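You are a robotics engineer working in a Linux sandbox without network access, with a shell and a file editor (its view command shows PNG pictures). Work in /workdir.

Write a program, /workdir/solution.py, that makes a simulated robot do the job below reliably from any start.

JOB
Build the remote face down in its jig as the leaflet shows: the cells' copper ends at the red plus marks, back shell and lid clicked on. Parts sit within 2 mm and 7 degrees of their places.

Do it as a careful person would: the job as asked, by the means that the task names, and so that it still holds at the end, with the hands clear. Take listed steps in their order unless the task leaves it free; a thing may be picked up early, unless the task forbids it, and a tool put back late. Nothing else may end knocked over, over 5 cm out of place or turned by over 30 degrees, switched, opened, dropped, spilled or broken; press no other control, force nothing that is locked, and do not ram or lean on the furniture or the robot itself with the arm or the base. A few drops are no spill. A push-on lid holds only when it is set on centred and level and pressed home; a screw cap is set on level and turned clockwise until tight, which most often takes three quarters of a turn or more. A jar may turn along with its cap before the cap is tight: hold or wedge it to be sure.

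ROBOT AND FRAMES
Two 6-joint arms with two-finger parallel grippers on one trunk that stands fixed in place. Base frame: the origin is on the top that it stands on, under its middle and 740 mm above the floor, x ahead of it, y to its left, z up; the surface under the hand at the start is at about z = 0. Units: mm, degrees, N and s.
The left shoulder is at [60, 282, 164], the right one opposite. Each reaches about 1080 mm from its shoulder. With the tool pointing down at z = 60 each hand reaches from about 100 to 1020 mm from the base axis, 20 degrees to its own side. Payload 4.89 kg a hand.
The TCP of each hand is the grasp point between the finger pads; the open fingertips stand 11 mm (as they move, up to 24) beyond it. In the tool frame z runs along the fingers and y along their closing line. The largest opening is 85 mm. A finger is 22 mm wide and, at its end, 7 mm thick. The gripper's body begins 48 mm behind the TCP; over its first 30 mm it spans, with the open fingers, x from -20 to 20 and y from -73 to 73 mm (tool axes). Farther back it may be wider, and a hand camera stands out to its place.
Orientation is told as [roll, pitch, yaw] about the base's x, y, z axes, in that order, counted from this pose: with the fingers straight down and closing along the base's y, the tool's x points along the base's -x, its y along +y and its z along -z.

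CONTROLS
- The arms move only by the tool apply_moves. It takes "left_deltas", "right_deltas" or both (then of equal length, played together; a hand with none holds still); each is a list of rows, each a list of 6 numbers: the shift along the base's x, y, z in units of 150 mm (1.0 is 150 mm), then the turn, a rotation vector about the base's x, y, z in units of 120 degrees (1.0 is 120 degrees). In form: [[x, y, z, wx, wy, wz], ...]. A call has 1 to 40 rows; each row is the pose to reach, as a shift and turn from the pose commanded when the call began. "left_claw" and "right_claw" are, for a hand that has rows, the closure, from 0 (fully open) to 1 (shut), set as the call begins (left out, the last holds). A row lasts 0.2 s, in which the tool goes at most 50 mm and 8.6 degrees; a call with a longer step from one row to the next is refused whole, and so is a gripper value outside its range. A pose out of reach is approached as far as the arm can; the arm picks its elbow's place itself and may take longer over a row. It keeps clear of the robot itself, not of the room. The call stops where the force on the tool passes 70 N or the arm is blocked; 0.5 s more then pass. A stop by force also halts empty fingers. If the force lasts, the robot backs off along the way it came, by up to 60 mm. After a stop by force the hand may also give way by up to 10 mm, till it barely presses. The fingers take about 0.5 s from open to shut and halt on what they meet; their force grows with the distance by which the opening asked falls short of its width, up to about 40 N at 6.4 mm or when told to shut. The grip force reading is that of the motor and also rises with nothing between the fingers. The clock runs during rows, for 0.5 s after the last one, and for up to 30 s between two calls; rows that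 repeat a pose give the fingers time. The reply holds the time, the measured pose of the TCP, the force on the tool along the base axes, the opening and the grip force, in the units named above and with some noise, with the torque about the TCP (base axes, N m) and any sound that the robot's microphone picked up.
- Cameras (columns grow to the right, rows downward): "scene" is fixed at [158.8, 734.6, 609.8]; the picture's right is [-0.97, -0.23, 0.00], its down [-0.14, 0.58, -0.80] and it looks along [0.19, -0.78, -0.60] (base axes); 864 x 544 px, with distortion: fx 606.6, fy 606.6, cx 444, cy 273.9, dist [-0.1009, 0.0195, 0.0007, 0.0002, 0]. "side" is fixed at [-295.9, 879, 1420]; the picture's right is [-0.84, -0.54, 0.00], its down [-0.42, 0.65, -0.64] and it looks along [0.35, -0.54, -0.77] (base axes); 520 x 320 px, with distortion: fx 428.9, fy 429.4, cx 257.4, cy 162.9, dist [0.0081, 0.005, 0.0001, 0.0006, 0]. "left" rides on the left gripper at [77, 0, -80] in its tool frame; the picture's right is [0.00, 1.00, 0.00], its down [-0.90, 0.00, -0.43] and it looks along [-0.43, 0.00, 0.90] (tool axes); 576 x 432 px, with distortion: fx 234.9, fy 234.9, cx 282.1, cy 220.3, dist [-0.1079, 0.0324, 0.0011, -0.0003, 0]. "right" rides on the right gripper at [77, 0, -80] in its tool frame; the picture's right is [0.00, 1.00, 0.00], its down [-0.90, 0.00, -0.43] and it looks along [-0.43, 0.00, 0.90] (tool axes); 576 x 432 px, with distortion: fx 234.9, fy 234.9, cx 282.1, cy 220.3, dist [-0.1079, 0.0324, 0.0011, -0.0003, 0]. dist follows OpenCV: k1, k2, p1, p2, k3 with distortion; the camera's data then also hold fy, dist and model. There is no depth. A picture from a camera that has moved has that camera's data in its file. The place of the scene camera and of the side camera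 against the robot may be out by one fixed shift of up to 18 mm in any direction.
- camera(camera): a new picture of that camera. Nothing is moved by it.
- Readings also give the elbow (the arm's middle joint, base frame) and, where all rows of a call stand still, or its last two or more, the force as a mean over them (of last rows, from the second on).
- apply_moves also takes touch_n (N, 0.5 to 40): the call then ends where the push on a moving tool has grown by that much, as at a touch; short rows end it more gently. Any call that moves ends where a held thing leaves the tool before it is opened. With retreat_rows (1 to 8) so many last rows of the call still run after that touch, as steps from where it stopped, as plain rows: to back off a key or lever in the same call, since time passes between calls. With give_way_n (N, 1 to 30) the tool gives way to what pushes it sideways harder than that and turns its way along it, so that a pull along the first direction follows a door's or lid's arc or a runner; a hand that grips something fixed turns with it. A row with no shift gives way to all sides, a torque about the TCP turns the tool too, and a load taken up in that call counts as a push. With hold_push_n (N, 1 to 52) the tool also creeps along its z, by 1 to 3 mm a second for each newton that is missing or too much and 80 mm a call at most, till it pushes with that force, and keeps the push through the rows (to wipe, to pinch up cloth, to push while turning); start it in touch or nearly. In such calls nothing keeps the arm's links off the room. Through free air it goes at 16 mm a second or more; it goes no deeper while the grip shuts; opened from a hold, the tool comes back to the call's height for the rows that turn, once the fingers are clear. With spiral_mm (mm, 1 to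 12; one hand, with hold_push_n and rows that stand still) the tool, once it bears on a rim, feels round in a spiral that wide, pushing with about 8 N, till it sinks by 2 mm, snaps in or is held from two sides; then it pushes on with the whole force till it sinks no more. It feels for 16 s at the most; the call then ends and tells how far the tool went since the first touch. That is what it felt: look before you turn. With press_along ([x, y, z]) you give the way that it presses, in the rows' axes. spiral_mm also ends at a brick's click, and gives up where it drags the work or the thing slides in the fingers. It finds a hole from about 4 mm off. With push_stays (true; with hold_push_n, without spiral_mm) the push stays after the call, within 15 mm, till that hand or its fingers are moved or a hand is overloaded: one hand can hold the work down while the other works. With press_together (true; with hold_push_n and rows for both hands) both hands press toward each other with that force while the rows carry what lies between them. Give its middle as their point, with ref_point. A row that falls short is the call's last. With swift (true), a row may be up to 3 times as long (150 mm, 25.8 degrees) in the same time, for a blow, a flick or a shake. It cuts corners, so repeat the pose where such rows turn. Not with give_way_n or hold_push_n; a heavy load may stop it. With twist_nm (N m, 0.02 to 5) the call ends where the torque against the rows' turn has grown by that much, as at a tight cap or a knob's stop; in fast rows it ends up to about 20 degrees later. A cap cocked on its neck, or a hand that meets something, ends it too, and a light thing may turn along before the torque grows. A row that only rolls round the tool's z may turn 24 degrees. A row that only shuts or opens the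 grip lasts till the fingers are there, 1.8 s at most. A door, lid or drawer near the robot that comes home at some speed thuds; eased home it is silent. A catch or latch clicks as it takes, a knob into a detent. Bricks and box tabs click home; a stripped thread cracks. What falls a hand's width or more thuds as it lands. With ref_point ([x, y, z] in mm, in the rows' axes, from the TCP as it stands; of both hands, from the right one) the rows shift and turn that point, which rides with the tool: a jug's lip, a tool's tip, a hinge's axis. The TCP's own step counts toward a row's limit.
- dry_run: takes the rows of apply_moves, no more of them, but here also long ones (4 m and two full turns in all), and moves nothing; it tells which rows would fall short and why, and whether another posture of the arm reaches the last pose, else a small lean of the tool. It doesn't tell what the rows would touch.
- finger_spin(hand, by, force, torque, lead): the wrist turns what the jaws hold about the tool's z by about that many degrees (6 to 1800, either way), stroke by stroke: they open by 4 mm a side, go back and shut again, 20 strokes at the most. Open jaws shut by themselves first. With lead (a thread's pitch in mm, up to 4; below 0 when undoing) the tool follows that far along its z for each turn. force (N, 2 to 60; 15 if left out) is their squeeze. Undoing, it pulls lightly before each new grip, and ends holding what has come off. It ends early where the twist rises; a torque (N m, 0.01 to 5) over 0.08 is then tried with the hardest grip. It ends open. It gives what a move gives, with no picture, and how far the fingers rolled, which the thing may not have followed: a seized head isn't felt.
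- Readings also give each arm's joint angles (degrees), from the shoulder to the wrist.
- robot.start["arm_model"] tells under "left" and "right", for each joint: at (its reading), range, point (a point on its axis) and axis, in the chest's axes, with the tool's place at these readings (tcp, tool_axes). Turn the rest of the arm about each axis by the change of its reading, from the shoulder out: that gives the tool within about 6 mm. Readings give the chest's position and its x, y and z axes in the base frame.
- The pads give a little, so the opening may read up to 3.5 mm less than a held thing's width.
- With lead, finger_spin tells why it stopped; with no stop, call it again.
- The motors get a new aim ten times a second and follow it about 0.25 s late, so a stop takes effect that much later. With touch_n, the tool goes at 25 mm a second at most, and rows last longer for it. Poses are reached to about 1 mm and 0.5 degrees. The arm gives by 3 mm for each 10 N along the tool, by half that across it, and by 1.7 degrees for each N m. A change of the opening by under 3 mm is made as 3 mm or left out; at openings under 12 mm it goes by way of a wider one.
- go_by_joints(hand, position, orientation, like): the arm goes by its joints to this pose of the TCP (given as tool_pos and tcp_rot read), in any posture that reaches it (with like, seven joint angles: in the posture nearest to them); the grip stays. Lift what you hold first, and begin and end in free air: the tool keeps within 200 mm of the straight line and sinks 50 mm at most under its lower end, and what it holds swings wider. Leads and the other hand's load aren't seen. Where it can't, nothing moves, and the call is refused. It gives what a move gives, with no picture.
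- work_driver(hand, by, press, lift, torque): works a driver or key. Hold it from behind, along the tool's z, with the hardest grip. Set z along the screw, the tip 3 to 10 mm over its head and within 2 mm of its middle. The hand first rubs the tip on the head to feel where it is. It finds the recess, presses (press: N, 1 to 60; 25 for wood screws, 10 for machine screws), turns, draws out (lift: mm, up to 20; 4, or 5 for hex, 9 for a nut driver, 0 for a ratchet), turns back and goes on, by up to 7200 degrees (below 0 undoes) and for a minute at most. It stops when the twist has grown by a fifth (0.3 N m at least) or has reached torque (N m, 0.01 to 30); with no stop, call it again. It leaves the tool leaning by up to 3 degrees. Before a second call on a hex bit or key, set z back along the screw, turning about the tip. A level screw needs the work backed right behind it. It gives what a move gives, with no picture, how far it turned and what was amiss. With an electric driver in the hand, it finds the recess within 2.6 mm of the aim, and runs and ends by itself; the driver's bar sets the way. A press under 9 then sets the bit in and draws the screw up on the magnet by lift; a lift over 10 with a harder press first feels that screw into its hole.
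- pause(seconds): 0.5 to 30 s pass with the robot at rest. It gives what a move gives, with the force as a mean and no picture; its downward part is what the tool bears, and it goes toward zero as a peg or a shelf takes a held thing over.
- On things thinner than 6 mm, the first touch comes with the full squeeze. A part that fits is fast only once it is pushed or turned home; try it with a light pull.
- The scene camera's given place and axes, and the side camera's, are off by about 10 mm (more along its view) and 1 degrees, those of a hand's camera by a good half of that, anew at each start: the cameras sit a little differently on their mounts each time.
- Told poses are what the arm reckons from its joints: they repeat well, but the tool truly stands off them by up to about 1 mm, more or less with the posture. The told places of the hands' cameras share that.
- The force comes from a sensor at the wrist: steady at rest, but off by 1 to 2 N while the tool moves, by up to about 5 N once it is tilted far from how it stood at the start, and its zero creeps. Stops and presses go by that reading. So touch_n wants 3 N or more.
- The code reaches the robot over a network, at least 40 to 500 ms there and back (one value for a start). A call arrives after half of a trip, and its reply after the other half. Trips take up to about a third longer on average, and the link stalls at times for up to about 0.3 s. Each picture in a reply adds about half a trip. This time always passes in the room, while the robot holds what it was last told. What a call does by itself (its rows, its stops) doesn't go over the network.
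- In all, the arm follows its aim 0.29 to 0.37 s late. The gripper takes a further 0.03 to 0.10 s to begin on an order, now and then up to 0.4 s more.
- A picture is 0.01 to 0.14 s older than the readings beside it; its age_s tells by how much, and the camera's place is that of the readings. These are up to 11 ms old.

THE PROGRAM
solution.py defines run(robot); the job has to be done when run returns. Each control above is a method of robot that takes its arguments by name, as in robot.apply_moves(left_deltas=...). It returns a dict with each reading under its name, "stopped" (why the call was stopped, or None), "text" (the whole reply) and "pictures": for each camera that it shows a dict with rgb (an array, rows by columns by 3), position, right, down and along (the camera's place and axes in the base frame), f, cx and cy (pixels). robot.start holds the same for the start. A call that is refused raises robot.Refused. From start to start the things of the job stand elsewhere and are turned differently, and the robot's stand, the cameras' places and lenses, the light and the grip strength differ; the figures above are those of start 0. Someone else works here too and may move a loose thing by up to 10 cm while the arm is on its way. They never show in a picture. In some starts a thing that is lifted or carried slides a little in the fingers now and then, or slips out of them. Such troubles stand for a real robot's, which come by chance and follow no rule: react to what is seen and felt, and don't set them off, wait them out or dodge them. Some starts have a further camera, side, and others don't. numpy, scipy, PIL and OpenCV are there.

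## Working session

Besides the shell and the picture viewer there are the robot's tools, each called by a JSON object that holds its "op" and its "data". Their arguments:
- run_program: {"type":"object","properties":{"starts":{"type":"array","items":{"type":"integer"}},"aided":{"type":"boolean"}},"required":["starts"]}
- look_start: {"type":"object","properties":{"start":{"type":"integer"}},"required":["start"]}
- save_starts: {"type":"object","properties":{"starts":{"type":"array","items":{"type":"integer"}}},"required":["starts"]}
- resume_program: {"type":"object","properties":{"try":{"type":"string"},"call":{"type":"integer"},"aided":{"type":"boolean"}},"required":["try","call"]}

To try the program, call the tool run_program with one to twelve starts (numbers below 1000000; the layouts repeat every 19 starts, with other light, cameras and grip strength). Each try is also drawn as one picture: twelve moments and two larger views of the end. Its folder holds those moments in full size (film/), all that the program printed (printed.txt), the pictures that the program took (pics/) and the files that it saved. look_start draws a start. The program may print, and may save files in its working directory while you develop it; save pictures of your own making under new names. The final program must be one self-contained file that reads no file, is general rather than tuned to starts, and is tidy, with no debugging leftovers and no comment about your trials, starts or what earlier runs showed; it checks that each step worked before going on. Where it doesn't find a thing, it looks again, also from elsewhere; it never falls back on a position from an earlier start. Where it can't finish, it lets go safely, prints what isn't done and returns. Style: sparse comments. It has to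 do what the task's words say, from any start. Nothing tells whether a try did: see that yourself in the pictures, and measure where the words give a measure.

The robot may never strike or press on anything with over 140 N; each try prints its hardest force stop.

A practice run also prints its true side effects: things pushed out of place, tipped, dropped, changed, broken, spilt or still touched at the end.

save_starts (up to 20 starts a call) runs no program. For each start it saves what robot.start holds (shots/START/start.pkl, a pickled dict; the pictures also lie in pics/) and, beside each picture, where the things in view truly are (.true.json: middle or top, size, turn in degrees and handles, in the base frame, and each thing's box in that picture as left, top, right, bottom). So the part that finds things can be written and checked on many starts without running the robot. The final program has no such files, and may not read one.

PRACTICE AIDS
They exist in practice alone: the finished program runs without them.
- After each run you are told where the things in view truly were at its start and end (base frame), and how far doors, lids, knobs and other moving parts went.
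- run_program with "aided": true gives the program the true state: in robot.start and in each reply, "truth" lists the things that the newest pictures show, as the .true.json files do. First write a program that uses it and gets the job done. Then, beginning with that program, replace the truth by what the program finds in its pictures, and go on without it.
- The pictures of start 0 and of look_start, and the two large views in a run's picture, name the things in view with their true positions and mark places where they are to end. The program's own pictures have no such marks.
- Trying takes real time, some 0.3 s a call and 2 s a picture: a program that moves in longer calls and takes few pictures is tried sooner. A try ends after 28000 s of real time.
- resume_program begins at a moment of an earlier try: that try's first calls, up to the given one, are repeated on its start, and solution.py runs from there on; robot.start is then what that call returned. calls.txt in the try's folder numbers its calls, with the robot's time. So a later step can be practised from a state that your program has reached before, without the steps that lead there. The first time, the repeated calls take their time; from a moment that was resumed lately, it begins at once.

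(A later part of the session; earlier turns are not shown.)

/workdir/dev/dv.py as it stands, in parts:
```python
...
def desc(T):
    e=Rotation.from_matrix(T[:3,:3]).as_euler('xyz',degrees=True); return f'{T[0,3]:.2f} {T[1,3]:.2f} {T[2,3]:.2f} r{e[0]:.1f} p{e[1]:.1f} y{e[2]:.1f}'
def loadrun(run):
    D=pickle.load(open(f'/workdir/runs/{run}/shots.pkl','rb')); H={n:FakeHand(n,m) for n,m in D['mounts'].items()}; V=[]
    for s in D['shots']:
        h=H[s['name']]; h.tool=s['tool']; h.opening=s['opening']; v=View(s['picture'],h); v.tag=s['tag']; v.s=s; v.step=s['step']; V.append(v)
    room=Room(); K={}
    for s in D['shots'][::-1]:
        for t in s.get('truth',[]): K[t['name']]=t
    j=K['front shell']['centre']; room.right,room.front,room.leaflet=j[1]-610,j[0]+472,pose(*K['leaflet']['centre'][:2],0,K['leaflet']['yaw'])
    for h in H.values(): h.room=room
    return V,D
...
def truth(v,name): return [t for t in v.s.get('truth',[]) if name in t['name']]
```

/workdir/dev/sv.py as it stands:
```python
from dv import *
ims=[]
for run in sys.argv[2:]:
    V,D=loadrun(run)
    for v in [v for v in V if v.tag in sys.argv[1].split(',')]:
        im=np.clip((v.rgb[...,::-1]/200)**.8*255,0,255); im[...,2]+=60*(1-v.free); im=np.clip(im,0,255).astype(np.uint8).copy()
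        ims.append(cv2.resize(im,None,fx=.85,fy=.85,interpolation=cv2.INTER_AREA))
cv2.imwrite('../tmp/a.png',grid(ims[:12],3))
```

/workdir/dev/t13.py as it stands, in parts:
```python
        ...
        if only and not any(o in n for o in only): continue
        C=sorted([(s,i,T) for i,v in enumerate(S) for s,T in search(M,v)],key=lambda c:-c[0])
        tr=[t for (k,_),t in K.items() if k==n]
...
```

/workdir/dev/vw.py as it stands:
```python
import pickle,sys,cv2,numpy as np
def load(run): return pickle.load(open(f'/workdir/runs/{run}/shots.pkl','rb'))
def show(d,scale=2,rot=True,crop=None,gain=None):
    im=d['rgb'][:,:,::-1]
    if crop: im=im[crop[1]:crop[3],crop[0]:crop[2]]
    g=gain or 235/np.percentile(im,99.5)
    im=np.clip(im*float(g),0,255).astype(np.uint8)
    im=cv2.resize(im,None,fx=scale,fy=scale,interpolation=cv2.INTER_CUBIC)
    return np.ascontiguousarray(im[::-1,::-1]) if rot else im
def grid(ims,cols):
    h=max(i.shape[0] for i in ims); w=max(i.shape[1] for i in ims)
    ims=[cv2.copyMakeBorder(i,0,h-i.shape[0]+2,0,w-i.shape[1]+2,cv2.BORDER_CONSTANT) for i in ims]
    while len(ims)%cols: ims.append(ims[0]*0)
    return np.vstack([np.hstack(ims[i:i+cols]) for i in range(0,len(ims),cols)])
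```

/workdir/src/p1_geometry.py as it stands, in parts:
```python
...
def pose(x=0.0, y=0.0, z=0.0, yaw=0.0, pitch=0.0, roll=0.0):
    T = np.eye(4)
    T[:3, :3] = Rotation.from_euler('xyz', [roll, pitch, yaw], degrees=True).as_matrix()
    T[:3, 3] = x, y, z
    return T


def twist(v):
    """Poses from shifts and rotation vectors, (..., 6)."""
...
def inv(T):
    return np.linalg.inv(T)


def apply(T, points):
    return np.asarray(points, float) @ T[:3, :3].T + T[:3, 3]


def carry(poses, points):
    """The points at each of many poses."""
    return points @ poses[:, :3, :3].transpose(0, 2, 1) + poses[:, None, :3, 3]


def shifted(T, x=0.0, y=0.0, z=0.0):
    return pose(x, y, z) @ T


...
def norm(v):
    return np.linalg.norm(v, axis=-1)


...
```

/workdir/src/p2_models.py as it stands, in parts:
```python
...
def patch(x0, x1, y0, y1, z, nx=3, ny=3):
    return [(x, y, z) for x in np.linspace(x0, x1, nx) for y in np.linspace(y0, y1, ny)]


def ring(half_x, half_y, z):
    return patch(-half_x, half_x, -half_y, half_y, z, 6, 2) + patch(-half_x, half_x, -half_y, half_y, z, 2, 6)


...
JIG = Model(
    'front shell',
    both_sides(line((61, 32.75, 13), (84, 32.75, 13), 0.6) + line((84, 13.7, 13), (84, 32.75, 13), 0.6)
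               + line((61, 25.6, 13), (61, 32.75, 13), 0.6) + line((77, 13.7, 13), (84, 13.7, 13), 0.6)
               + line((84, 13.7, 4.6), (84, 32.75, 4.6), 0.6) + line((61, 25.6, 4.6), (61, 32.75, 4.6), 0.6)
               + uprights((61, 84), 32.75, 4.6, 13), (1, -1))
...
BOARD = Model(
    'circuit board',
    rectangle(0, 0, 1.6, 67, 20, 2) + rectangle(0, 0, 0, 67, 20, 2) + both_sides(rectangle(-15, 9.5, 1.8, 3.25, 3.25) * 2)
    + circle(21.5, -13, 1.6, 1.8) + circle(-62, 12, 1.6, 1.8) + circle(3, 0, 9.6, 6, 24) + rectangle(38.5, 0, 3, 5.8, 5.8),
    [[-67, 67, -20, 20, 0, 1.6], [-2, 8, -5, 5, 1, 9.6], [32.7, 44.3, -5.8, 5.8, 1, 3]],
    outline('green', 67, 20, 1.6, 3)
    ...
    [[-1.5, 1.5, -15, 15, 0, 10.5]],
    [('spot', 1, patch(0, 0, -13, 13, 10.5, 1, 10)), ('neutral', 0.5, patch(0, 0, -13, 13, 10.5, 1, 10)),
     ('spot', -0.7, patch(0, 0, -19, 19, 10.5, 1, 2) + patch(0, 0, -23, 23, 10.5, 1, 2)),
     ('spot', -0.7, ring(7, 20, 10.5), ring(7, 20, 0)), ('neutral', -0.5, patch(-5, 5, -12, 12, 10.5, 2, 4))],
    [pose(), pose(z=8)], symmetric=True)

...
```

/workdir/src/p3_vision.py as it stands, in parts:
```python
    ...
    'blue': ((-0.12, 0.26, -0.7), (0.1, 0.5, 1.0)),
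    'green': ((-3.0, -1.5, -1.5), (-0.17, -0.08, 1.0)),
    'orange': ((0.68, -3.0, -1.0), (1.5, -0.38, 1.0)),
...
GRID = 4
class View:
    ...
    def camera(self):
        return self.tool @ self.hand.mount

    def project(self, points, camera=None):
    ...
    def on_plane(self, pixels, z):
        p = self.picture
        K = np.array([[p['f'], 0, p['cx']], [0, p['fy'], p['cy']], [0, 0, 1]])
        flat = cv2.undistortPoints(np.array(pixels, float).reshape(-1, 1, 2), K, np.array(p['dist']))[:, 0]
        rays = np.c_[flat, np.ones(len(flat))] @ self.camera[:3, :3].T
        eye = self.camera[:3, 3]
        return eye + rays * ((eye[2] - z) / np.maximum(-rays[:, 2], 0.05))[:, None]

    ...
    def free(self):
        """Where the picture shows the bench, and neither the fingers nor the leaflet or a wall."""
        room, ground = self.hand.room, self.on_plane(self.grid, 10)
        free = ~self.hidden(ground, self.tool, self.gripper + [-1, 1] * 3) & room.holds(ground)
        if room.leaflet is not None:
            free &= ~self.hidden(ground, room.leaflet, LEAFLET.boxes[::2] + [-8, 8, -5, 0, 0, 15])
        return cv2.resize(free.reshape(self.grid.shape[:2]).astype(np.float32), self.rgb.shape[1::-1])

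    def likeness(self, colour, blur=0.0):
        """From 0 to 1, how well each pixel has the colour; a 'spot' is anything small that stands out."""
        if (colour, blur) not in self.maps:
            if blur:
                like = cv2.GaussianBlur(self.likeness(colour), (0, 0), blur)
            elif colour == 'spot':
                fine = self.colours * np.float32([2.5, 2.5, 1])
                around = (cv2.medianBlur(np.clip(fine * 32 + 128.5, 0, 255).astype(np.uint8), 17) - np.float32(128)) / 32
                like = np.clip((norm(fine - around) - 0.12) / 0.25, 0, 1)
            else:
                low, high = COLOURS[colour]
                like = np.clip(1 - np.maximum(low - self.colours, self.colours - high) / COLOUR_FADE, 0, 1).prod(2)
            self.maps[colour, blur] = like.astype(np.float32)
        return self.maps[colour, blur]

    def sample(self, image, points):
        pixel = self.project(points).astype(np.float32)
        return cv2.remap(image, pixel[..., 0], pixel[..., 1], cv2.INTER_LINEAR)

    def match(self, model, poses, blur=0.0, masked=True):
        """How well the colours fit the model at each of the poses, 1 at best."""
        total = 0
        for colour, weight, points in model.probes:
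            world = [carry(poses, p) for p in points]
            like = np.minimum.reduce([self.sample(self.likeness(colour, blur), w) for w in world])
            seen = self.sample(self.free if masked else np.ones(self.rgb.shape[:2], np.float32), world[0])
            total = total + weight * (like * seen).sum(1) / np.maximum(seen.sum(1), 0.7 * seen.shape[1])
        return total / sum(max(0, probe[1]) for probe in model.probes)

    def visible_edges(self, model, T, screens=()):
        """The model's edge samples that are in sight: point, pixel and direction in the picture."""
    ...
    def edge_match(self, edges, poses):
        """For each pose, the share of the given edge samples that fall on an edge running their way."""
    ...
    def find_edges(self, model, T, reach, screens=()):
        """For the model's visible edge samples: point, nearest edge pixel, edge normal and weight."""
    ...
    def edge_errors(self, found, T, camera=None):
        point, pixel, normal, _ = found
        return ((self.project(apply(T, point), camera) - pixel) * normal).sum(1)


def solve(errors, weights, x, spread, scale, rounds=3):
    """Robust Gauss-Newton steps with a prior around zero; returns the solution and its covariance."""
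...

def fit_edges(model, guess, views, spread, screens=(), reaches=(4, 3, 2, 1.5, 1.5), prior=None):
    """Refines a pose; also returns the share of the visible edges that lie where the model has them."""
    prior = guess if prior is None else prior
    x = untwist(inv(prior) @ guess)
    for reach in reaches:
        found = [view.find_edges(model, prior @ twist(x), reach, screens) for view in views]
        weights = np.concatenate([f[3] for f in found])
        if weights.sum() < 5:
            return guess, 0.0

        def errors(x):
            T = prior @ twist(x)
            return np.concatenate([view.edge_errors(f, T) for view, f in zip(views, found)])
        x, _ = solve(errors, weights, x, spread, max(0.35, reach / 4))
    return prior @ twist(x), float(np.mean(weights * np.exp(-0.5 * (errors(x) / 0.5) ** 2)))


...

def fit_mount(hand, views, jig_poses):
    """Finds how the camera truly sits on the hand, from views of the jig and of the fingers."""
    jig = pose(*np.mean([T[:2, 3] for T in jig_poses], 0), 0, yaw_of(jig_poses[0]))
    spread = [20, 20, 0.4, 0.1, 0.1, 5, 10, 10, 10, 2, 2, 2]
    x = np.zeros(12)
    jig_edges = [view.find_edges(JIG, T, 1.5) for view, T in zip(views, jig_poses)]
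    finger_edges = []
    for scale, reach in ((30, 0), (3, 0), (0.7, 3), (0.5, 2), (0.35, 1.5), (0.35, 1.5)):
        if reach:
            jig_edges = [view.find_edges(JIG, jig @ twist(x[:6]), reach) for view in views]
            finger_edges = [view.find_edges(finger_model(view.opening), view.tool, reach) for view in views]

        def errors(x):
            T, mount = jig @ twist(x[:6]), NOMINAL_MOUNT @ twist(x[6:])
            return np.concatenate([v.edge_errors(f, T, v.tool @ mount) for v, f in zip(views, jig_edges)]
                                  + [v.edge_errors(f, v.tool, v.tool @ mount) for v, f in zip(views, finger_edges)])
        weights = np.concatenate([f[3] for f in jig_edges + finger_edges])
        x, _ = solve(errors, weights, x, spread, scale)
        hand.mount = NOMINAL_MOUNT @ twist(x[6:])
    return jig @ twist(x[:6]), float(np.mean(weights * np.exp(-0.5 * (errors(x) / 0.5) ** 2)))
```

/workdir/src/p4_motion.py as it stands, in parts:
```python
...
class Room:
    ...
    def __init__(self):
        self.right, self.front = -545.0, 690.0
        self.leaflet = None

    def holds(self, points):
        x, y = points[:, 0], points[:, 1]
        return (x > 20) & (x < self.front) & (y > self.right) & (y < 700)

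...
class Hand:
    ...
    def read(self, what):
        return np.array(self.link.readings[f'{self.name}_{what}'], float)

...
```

View /workdir/tmp/a.png

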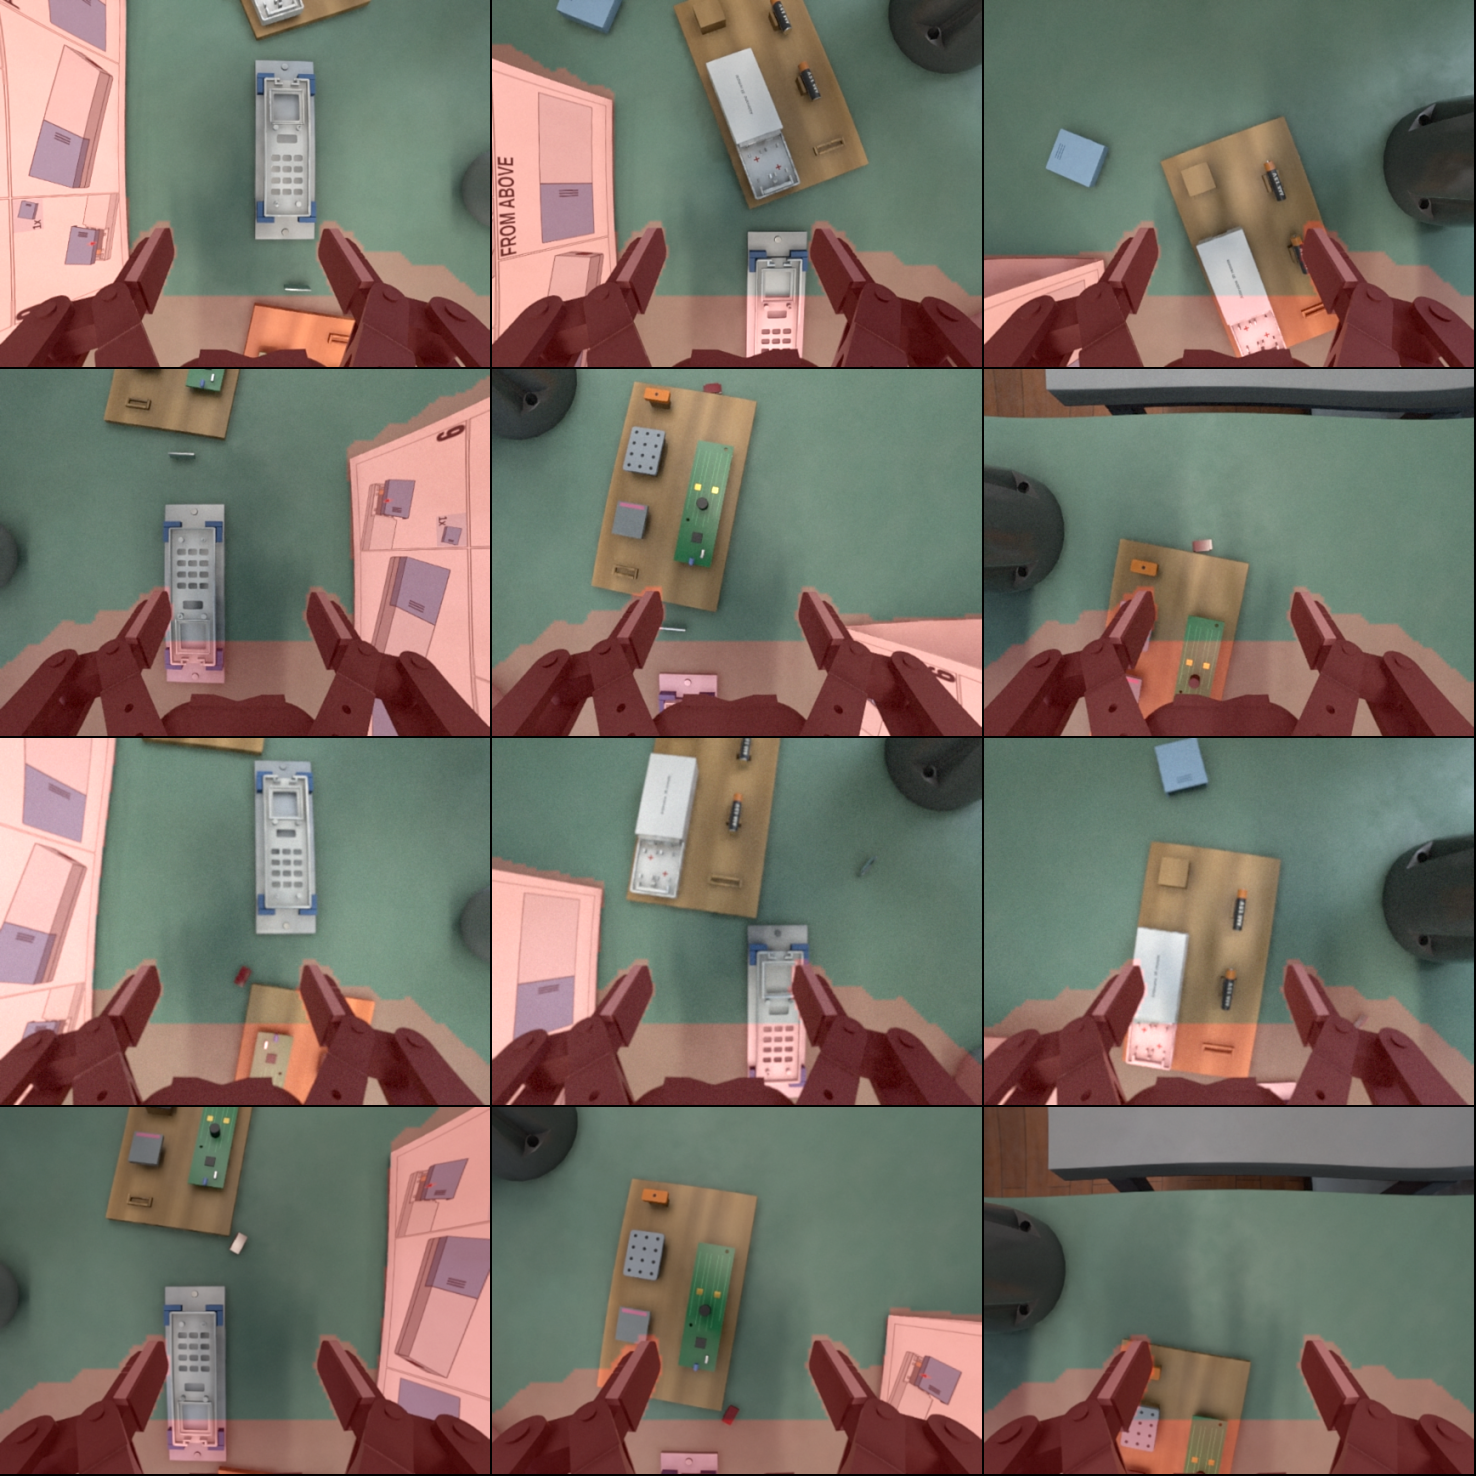

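```bash
cd /workdir/dev && cat > t14.py <<'E'
from dv import *
V,D=loadrun('013_start9'); L=[v for v in V if v.tag=='low']
v=L[4]; t=truth(v,'circuit')[0]; T=pose(*t['centre'],t['yaw'])@pose(*-BOARD.middle)
print(v.sample(v.colours,apply(T,BOARD.probes[0][2][0])[None])[0][::3].T, v.match(BOARD,T[None],.7))
ims=[v.likeness('green'),L[1].likeness('neutral'),L[1].likeness('spot'),L[5].likeness('spot'),L[1].likeness('dark')*.5+L[1].likeness('copper')]
V,D=loadrun('013_start12'); L=[v for v in V if v.tag=='low']
ims+=[L[1].likeness('spot'),L[1].likeness('neutral'),L[3].likeness('red'),L[1].likeness('table')]
cv2.imwrite('../tmp/a.png',grid([cv2.resize(np.clip(i*255,0,255).astype(np.uint8),None,fx=.85,fy=.85) for i in ims],3))
E
python t14.py
```

```text
[[-0.05 -0.06 -0.22 -0.23 -0.05 -0.04 -0.57 -0.57]
 [-0.09 -0.13 -0.2  -0.21 -0.09 -0.1  -0.37 -0.05]
 [ 0.24  0.24 -0.13 -0.12  0.24  0.25 -0.35 -0.64]] [0.35]
```

View /workdir/tmp/a.png

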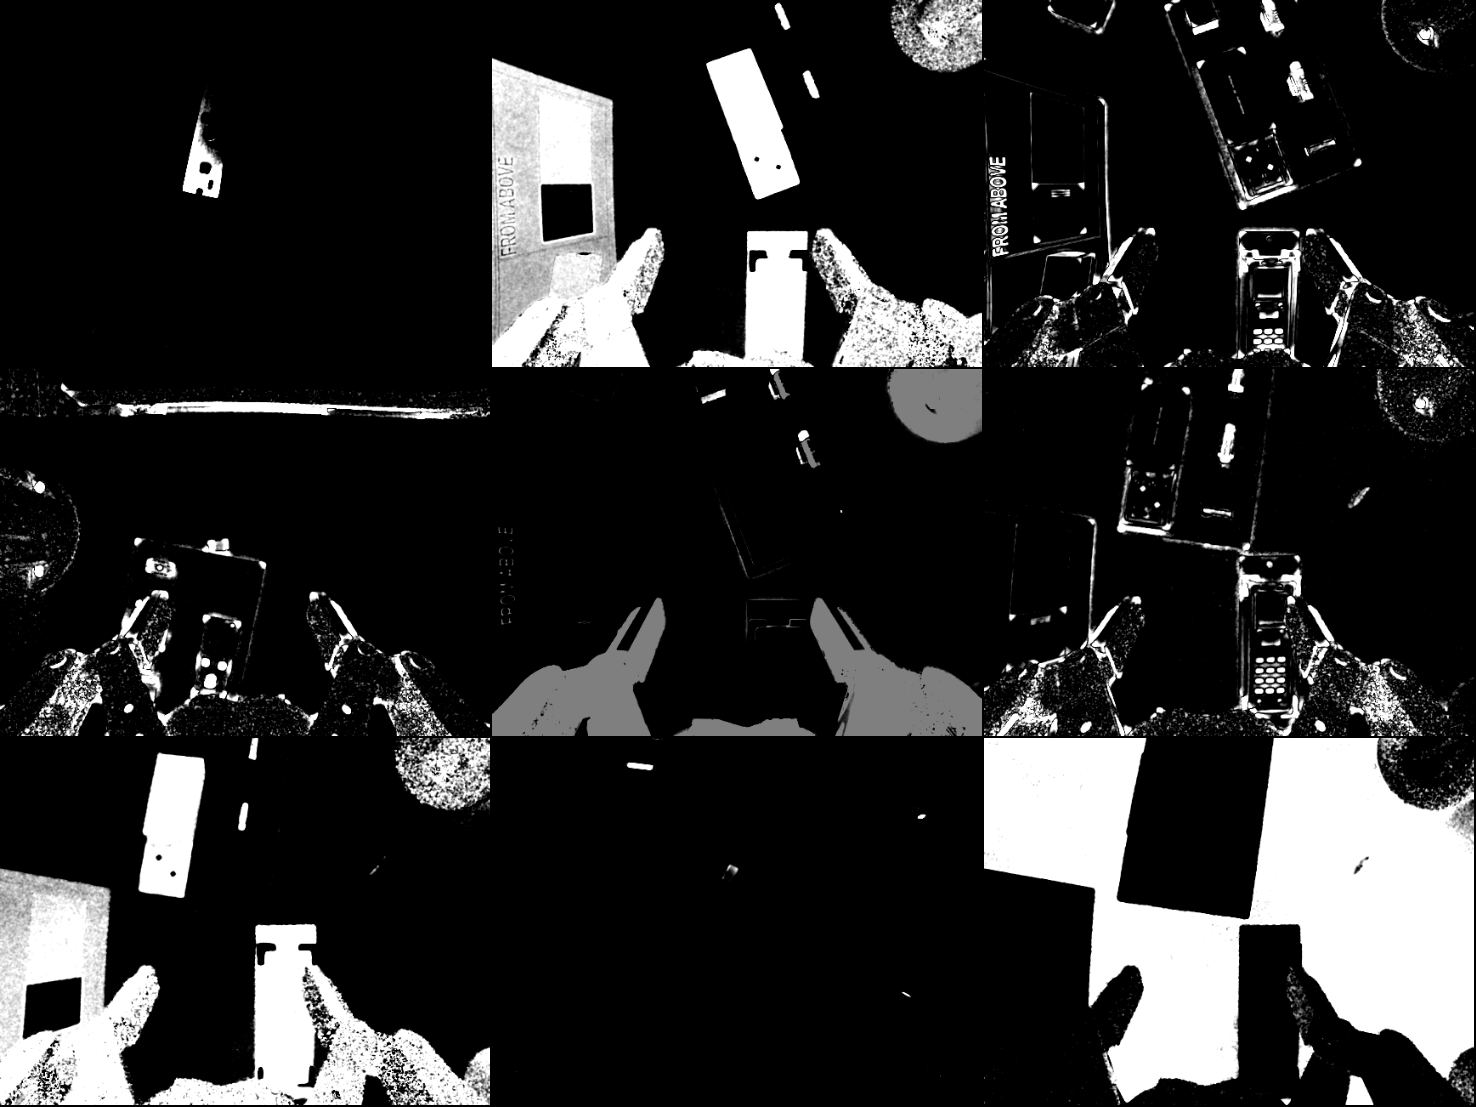

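```bash
cd /workdir && python - <<'E'
p=open('/workdir/src/p3_vision.py').read()
p=p.replace("'green': ((-3.0, -1.5, -1.5), (-0.17, -0.08, 1.0)),","'wood': ((0.42, -0.38, -1.3), (0.58, -0.13, 0.6)),\n    'green': ((-3.0, -1.5, -1.5), (-0.03, -0.09, 1.0)),")
p=p.replace("""            elif colour == 'spot':""","""            elif colour == 'ground':
                like = np.maximum(self.likeness('table'), self.likeness('wood'))
            elif colour == 'spot':""")
p=p.replace("self.gripper + [-1, 1] * 3) & room.holds(ground)","self.gripper[:-2] + [-1, 1] * 3) & room.holds(ground)\n        free &= self.grid[..., 1].ravel() < 0.9 * len(self.rgb)")
p=p.replace("def match(self, model, poses, blur=0.0, masked=True):","def match(self, model, poses, blur=0.7):")
p=p.replace("seen = self.sample(self.free if masked else np.ones(self.rgb.shape[:2], np.float32), world[0])","seen = self.sample(self.free, world[0])")
a=p.index("def fit_edges"); b=p.index("def fit_mount")
p=p[:a]+'''def varied(model, T, axes):
    """A function that shifts T along the axes and turns it about the model's middle."""
    frame = axes.copy()
    frame[:3, 3] = apply(T, model.middle)
    local = inv(frame) @ T
    return lambda x: frame @ twist(x) @ local


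def fit_edges(model, guess, views, spread, screens=(), axes=pose(), reaches=(3, 2, 1.5, 1.5)):
    """Refines a pose; also returns the share of the visible edges that lie where the model has them."""
    at, x = varied(model, guess, axes), np.zeros(6)
    for reach in reaches:
        found = [view.find_edges(model, at(x), reach, screens) for view in views]
        weights = np.concatenate([f[3] for f in found])
        if weights.sum() < 5:
            return guess, 0.0

        def errors(x):
            T = at(x)
            return np.concatenate([view.edge_errors(f, T) for view, f in zip(views, found)])
        x, _ = solve(errors, weights, x, spread, max(0.35, reach / 4), 2)
    return at(x), float(np.mean(weights * np.exp(-0.5 * (errors(x) / 0.5) ** 2)))


def climb(model, guess, score, spread, axes=pose(), rounds=5):
    """Random search for a better pose."""
    at, x, random = varied(model, guess, axes), np.zeros(6), np.random.default_rng(0)
    for k in range(rounds):
        tries = x + random.normal(size=(300, 6)) * spread * 0.6 ** k
        tries[0] = x
        x = tries[score(at(tries)).argmax()]
    return at(x)


def refine(model, guess, views, spread, screens=()):
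    """Brings a rough pose onto the part by colours and edges; returns a score, 2 at best, and the pose."""
    edges = [view.visible_edges(model, guess, screens) for view in views]
    T = climb(model, guess, lambda poses: sum(view.match(model, poses) + view.edge_match(e, poses)
                                              for view, e in zip(views, edges)), np.array(spread) * (np.array(spread) > 0.6))
    T, quality = fit_edges(model, T, views, spread, screens)
    return quality + np.mean([view.match(model, T[None])[0] for view in views]), T


def search(model, view, count=3):
    """Rough poses at which the colours anywhere in the picture suit the model best."""
    colour, _, points = model.probes[0]
    anchor = points[0][norm(points[0] - model.middle).argmin()]
    like = cv2.dilate(view.likeness(colour, 0.7) * view.free, np.ones((GRID, GRID)))
    pixels = view.grid[like[view.grid[..., 1], view.grid[..., 0]] > 0.45]
    if not len(pixels):
        return []
    turns = twist(np.outer(np.arange(0, 360 / len(model.symmetries), 7.5), np.eye(6)[5]))
    starts = []
    for rest in model.rests:
        seeds, spacing = view.on_plane(pixels, apply(rest, anchor)[2]), 2.0
        while len(seeds) * len(turns) > 24000:
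            spacing *= 1.2
            seeds = seeds[np.unique(np.round(seeds[:, :2] / spacing), axis=0, return_index=True)[1]]
        poses = np.repeat((turns @ rest)[None], len(seeds), 0)
        poses[..., :3, 3] += seeds[:, None] - carry(turns @ rest, anchor[None])[:, 0]
        starts.append(poses.reshape(-1, 4, 4))
    scores = np.concatenate([view.match(model, poses, 1.5) for poses in starts])
    starts, found = np.concatenate(starts), []
    middles = view.project(carry(starts, model.middle[None])[:, 0])
    while len(found) < count and scores.max() > 0.25:
        best = scores.argmax()
        found.append(climb(model, starts[best], lambda poses: view.match(model, poses), np.array([4, 4, 0, 0, 0, 4]), rounds=4))
        scores[norm(middles - middles[best]) < 0.6 * norm(view.project(apply(found[-1], model.corners)) - middles[best]).max()] = 0
    return found


def at_rest(model, T, rest, eye):
    """The pose that looks like T from the eye, but lies as the rest does."""
    middle, level = apply(T, model.middle), apply(rest, model.middle)
    U = pose(yaw=np.degrees(np.arctan2(-T[0, 1], T[1, 1]))) @ rest
    return shifted(U, *(eye + (middle - eye) * (eye[2] - level[2]) / (eye[2] - middle[2]) - apply(U, model.middle)))


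def settle_on(model, guess, views, screens=()):
    """The best of the ways in which the part may lie at about this place, as (score, pose)."""
    eye = views[0].camera[:3, 3]
    guesses = [guess] if len(model.symmetries) > 1 else [guess, pose(*apply(guess, model.middle), 180) @ pose(*-apply(guess, model.middle)) @ guess]
    fits = [refine(model, at_rest(model, T, rest, eye), views, [2, 2, 0.4, 0.4, 0.4, 3], screens)
            for T in guesses for rest in model.rests]
    for T in guesses + [max(fits, key=lambda fit: fit[0])[1]]:
        score, T = refine(model, T, views, [3, 3, 3, 4, 4, 4], screens)
        fits.append((score - (0.06 if len(views) > 1 else 0.12), T))
    return max(fits, key=lambda fit: fit[0])


'''+p[b:]
open('/workdir/src/p3_vision.py','w').write(p)
p=open('/workdir/src/p2_models.py').read()
a=p.index("    [('spot', 1, patch(0, 0, -13, 13"); b=p.index("    [pose(), pose(z=8)], symmetric=True)")
p=p[:a]+"""    [('spot', 1, patch(0, 0, -13, 13, 10.5, 1, 10)), ('ground', -0.8, patch(0, 0, -13, 13, 10.5, 1, 10)),
     ('ground', 0.5, patch(-5.5, 5.5, -12, 12, 10.5, 2, 4) + patch(0, 0, -19, 19, 10.5, 1, 2)),
     ('spot', -0.5, patch(0, 0, -19, 19, 10.5, 1, 2) + patch(0, 0, -23, 23, 10.5, 1, 2)),
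     ('spot', -0.7, ring(7, 20, 10.5), ring(7, 20, 0))],
"""+p[b:]
open('/workdir/src/p2_models.py','w').write(p)
p=open('/workdir/src/p4_motion.py').read()
p=p.replace("self.right, self.front = -545.0, 690.0","self.left, self.right, self.front = 650.0, -545.0, 690.0").replace("(y < 700)","(y < self.left)")
open('/workdir/src/p4_motion.py','w').write(p)
p=open('/workdir/dev/dv.py').read().replace("for h in H.values(): h.room=room","room.left=j[1]+600\n    for h in H.values(): h.room=room")
open('/workdir/dev/dv.py','w').write(p)
p=open('/workdir/dev/t13.py').read().replace("[(s,i,T) for i,v in enumerate(S) for s,T in search(M,v)]","[(s,i,T) for i,v in enumerate(S) for s,T in (refine(M,T,[v],[1,1,2,1,1,2]) for T in search(M,v))]")
open('/workdir/dev/t13.py','w').write(p)
E
cd dev; python t13.py all 011_start0 011_start7 011_start10 011_start13 013_start9 013_start12
cat > t15.py <<'E'
from dv import *
for run in sys.argv[1:]:
    V,D=loadrun(run); room=V[0].hand.room; true=(room.left,room.right,room.front,room.leaflet); out=[]
    room.left,room.right,room.front,room.leaflet=2000,-2000,2000,None
    for v in [v for v in V if v.tag=='high']:
        m=cv2.erode((v.likeness('table',2)>.6).astype(np.uint8),np.ones((3,3)))
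        px=v.grid[m[v.grid[...,1],v.grid[...,0]]>0]; g=v.on_plane(px,0); g=g[g[:,0]>100]
        out.append((v.hand.name,np.percentile(g[:,1],[0,.1,99.9,100]).round(),np.percentile(g[:,0],[99.9,100]).round()))
        C=[refine(JIG,T,[v],[5,5,5,2,2,2]) for T in search(JIG,v)]; out.append([(round(s,2),desc(T)) for s,T in C[:1]]+[round(s,2) for s,T in C[1:]])
    print(run,true[:3],*out,sep='\n  ')
E
python t15.py 013_start9 013_start12 011_start0 | cut -c1-200; python sv.py high 013_start9 013_start12 011_start7
```

```text
011_start0 16s display 1.53 d1 a1 /0.64 | button 1.82 d1 a-178 /0.95 | mat 1.84 d1 a-180 /1.07 | window 0.80 d4 a-1 /0.92 !![285. 211.   2.] | board 1.80 d1 a0 /0.97 | shell 1.86 d1 a-0 /1.11 | plate 1.61 d8 a-0 /1.16 | cell 1.65 d19 a1 /0.71 | lid 1.27 d2 a-1 /0.33
011_start7 13s display 1.63 d5 a6 /0.79 | button 1.62 d17 a-180 /0.83 | mat 1.88 d1 a180 /0.90 | window 0.90 d2 a3 /0.93 !![254. 204.  15.] | board 1.81 d2 a-0 /0.90 | shell 1.84 d0 a0 /1.20 | plate 1.78 d1 a180 /1.24 | cell 1.30 d8 a2 /0.83 | lid NONE /0.00
011_start10 11s display 1.77 d3 a-1 /0.00 | button 1.88 d1 a179 /0.80 | mat 1.88 d1 a180 /0.91 | window 1.43 d2 a-2 /0.96 | board 1.82 d1 a-0 /0.85 | shell 1.74 d0 a-1 /1.12 | plate NONE /1.48 !![ 311. -116.   11.] | cell 1.41 d22 a2 /0.82 | lid NONE /0.79 !![288. -96.   4.]
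011_start13 12s display 1.66 d2 a-1 /0.00 | button 1.86 d0 a179 /0.97 | mat 1.85 d3 a180 /0.96 | window 1.62 d2 a1 /0.94 | board 1.78 d2 a-1 /0.82 | shell 1.88 d1 a0 /1.05 | plate 1.86 d2 a0 /1.28 | cell 1.43 d17 a0 /1.02 | lid 1.64 d1 a179 /0.86
013_start9 14s display 1.64 d5 a1 /0.00 | button 1.76 d2 a-180 /1.01 | mat 1.75 d2 a-180 /0.95 | window 1.30 d1 a-36 /1.13 | board 1.73 d1 a0 /0.77 | shell 1.79 d1 a-0 /0.99 | plate 1.66 d1 a0 /1.37 | cell 1.53 d4 a-1 /0.67 | lid 1.87 d1 a0 /0.78
013_start12 14s display 1.60 d3 a1 /0.00 | button 1.66 d0 a180 /0.86 | mat 1.83 d0 a-180 /0.85 | window 1.25 d3 a-130 /1.07 | board 1.71 d1 a0 /0.77 | shell 1.71 d1 a-0 /1.17 | plate NONE /1.45 !![312. -23.  18.] | cell 1.48 d0 a0 /0.77 | lid 1.65 d1 a180 /0.00
013_start9
  (555.0, -655.0, 750.0)
  ('right', array([-653., -652.,  213.,  213.]), array([661., 664.]))
  [(np.float32(1.65), '277.94 -45.18 -1.54 r0.2 p0.1 y-90.3'), np.float32(0.53), np.float32(0.54)]
  ('left', array([-202., -202.,  561.,  563.]), array([674., 674.]))
  [(np.float32(1.39), '276.88 -46.13 -2.03 r0.1 p0.2 y90.1'), np.float32(0.77)]
013_start12
  (505.0, -705.0, 750.0)
  ('right', array([-704., -703.,  229.,  230.]), array([645., 659.]))
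  [(np.float32(1.38), '277.71 -96.51 1.59 r-0.7 p-0.4 y-90.2')]
  ('left', array([-196., -196.,  509.,  511.]), array([648., 649.]))
  [(np.float32(1.64), '276.64 -95.41 0.65 r0.0 p-0.1 y-89.9'), np.float32(0.9), np.float32(0.54)]
011_start0
  (555.0, -655.0, 750.0)
  ('left', array([-210., -210.,  557.,  559.]), array([668., 668.]))
  [(np.float32(1.6), '275.58 -47.03 -1.49 r-0.3 p-0.4 y-89.9'), np.float32(0.72), np.float32(0.51)]
  ('right', array([-649., -648.,  189.,  189.]), array([646., 648.]))
  [(np.float32(1.73), '276.55 -43.27 0.42 r-0.0 p0.6 y-90.1'), np.float32(0.65), np.float32(0.7)]
```

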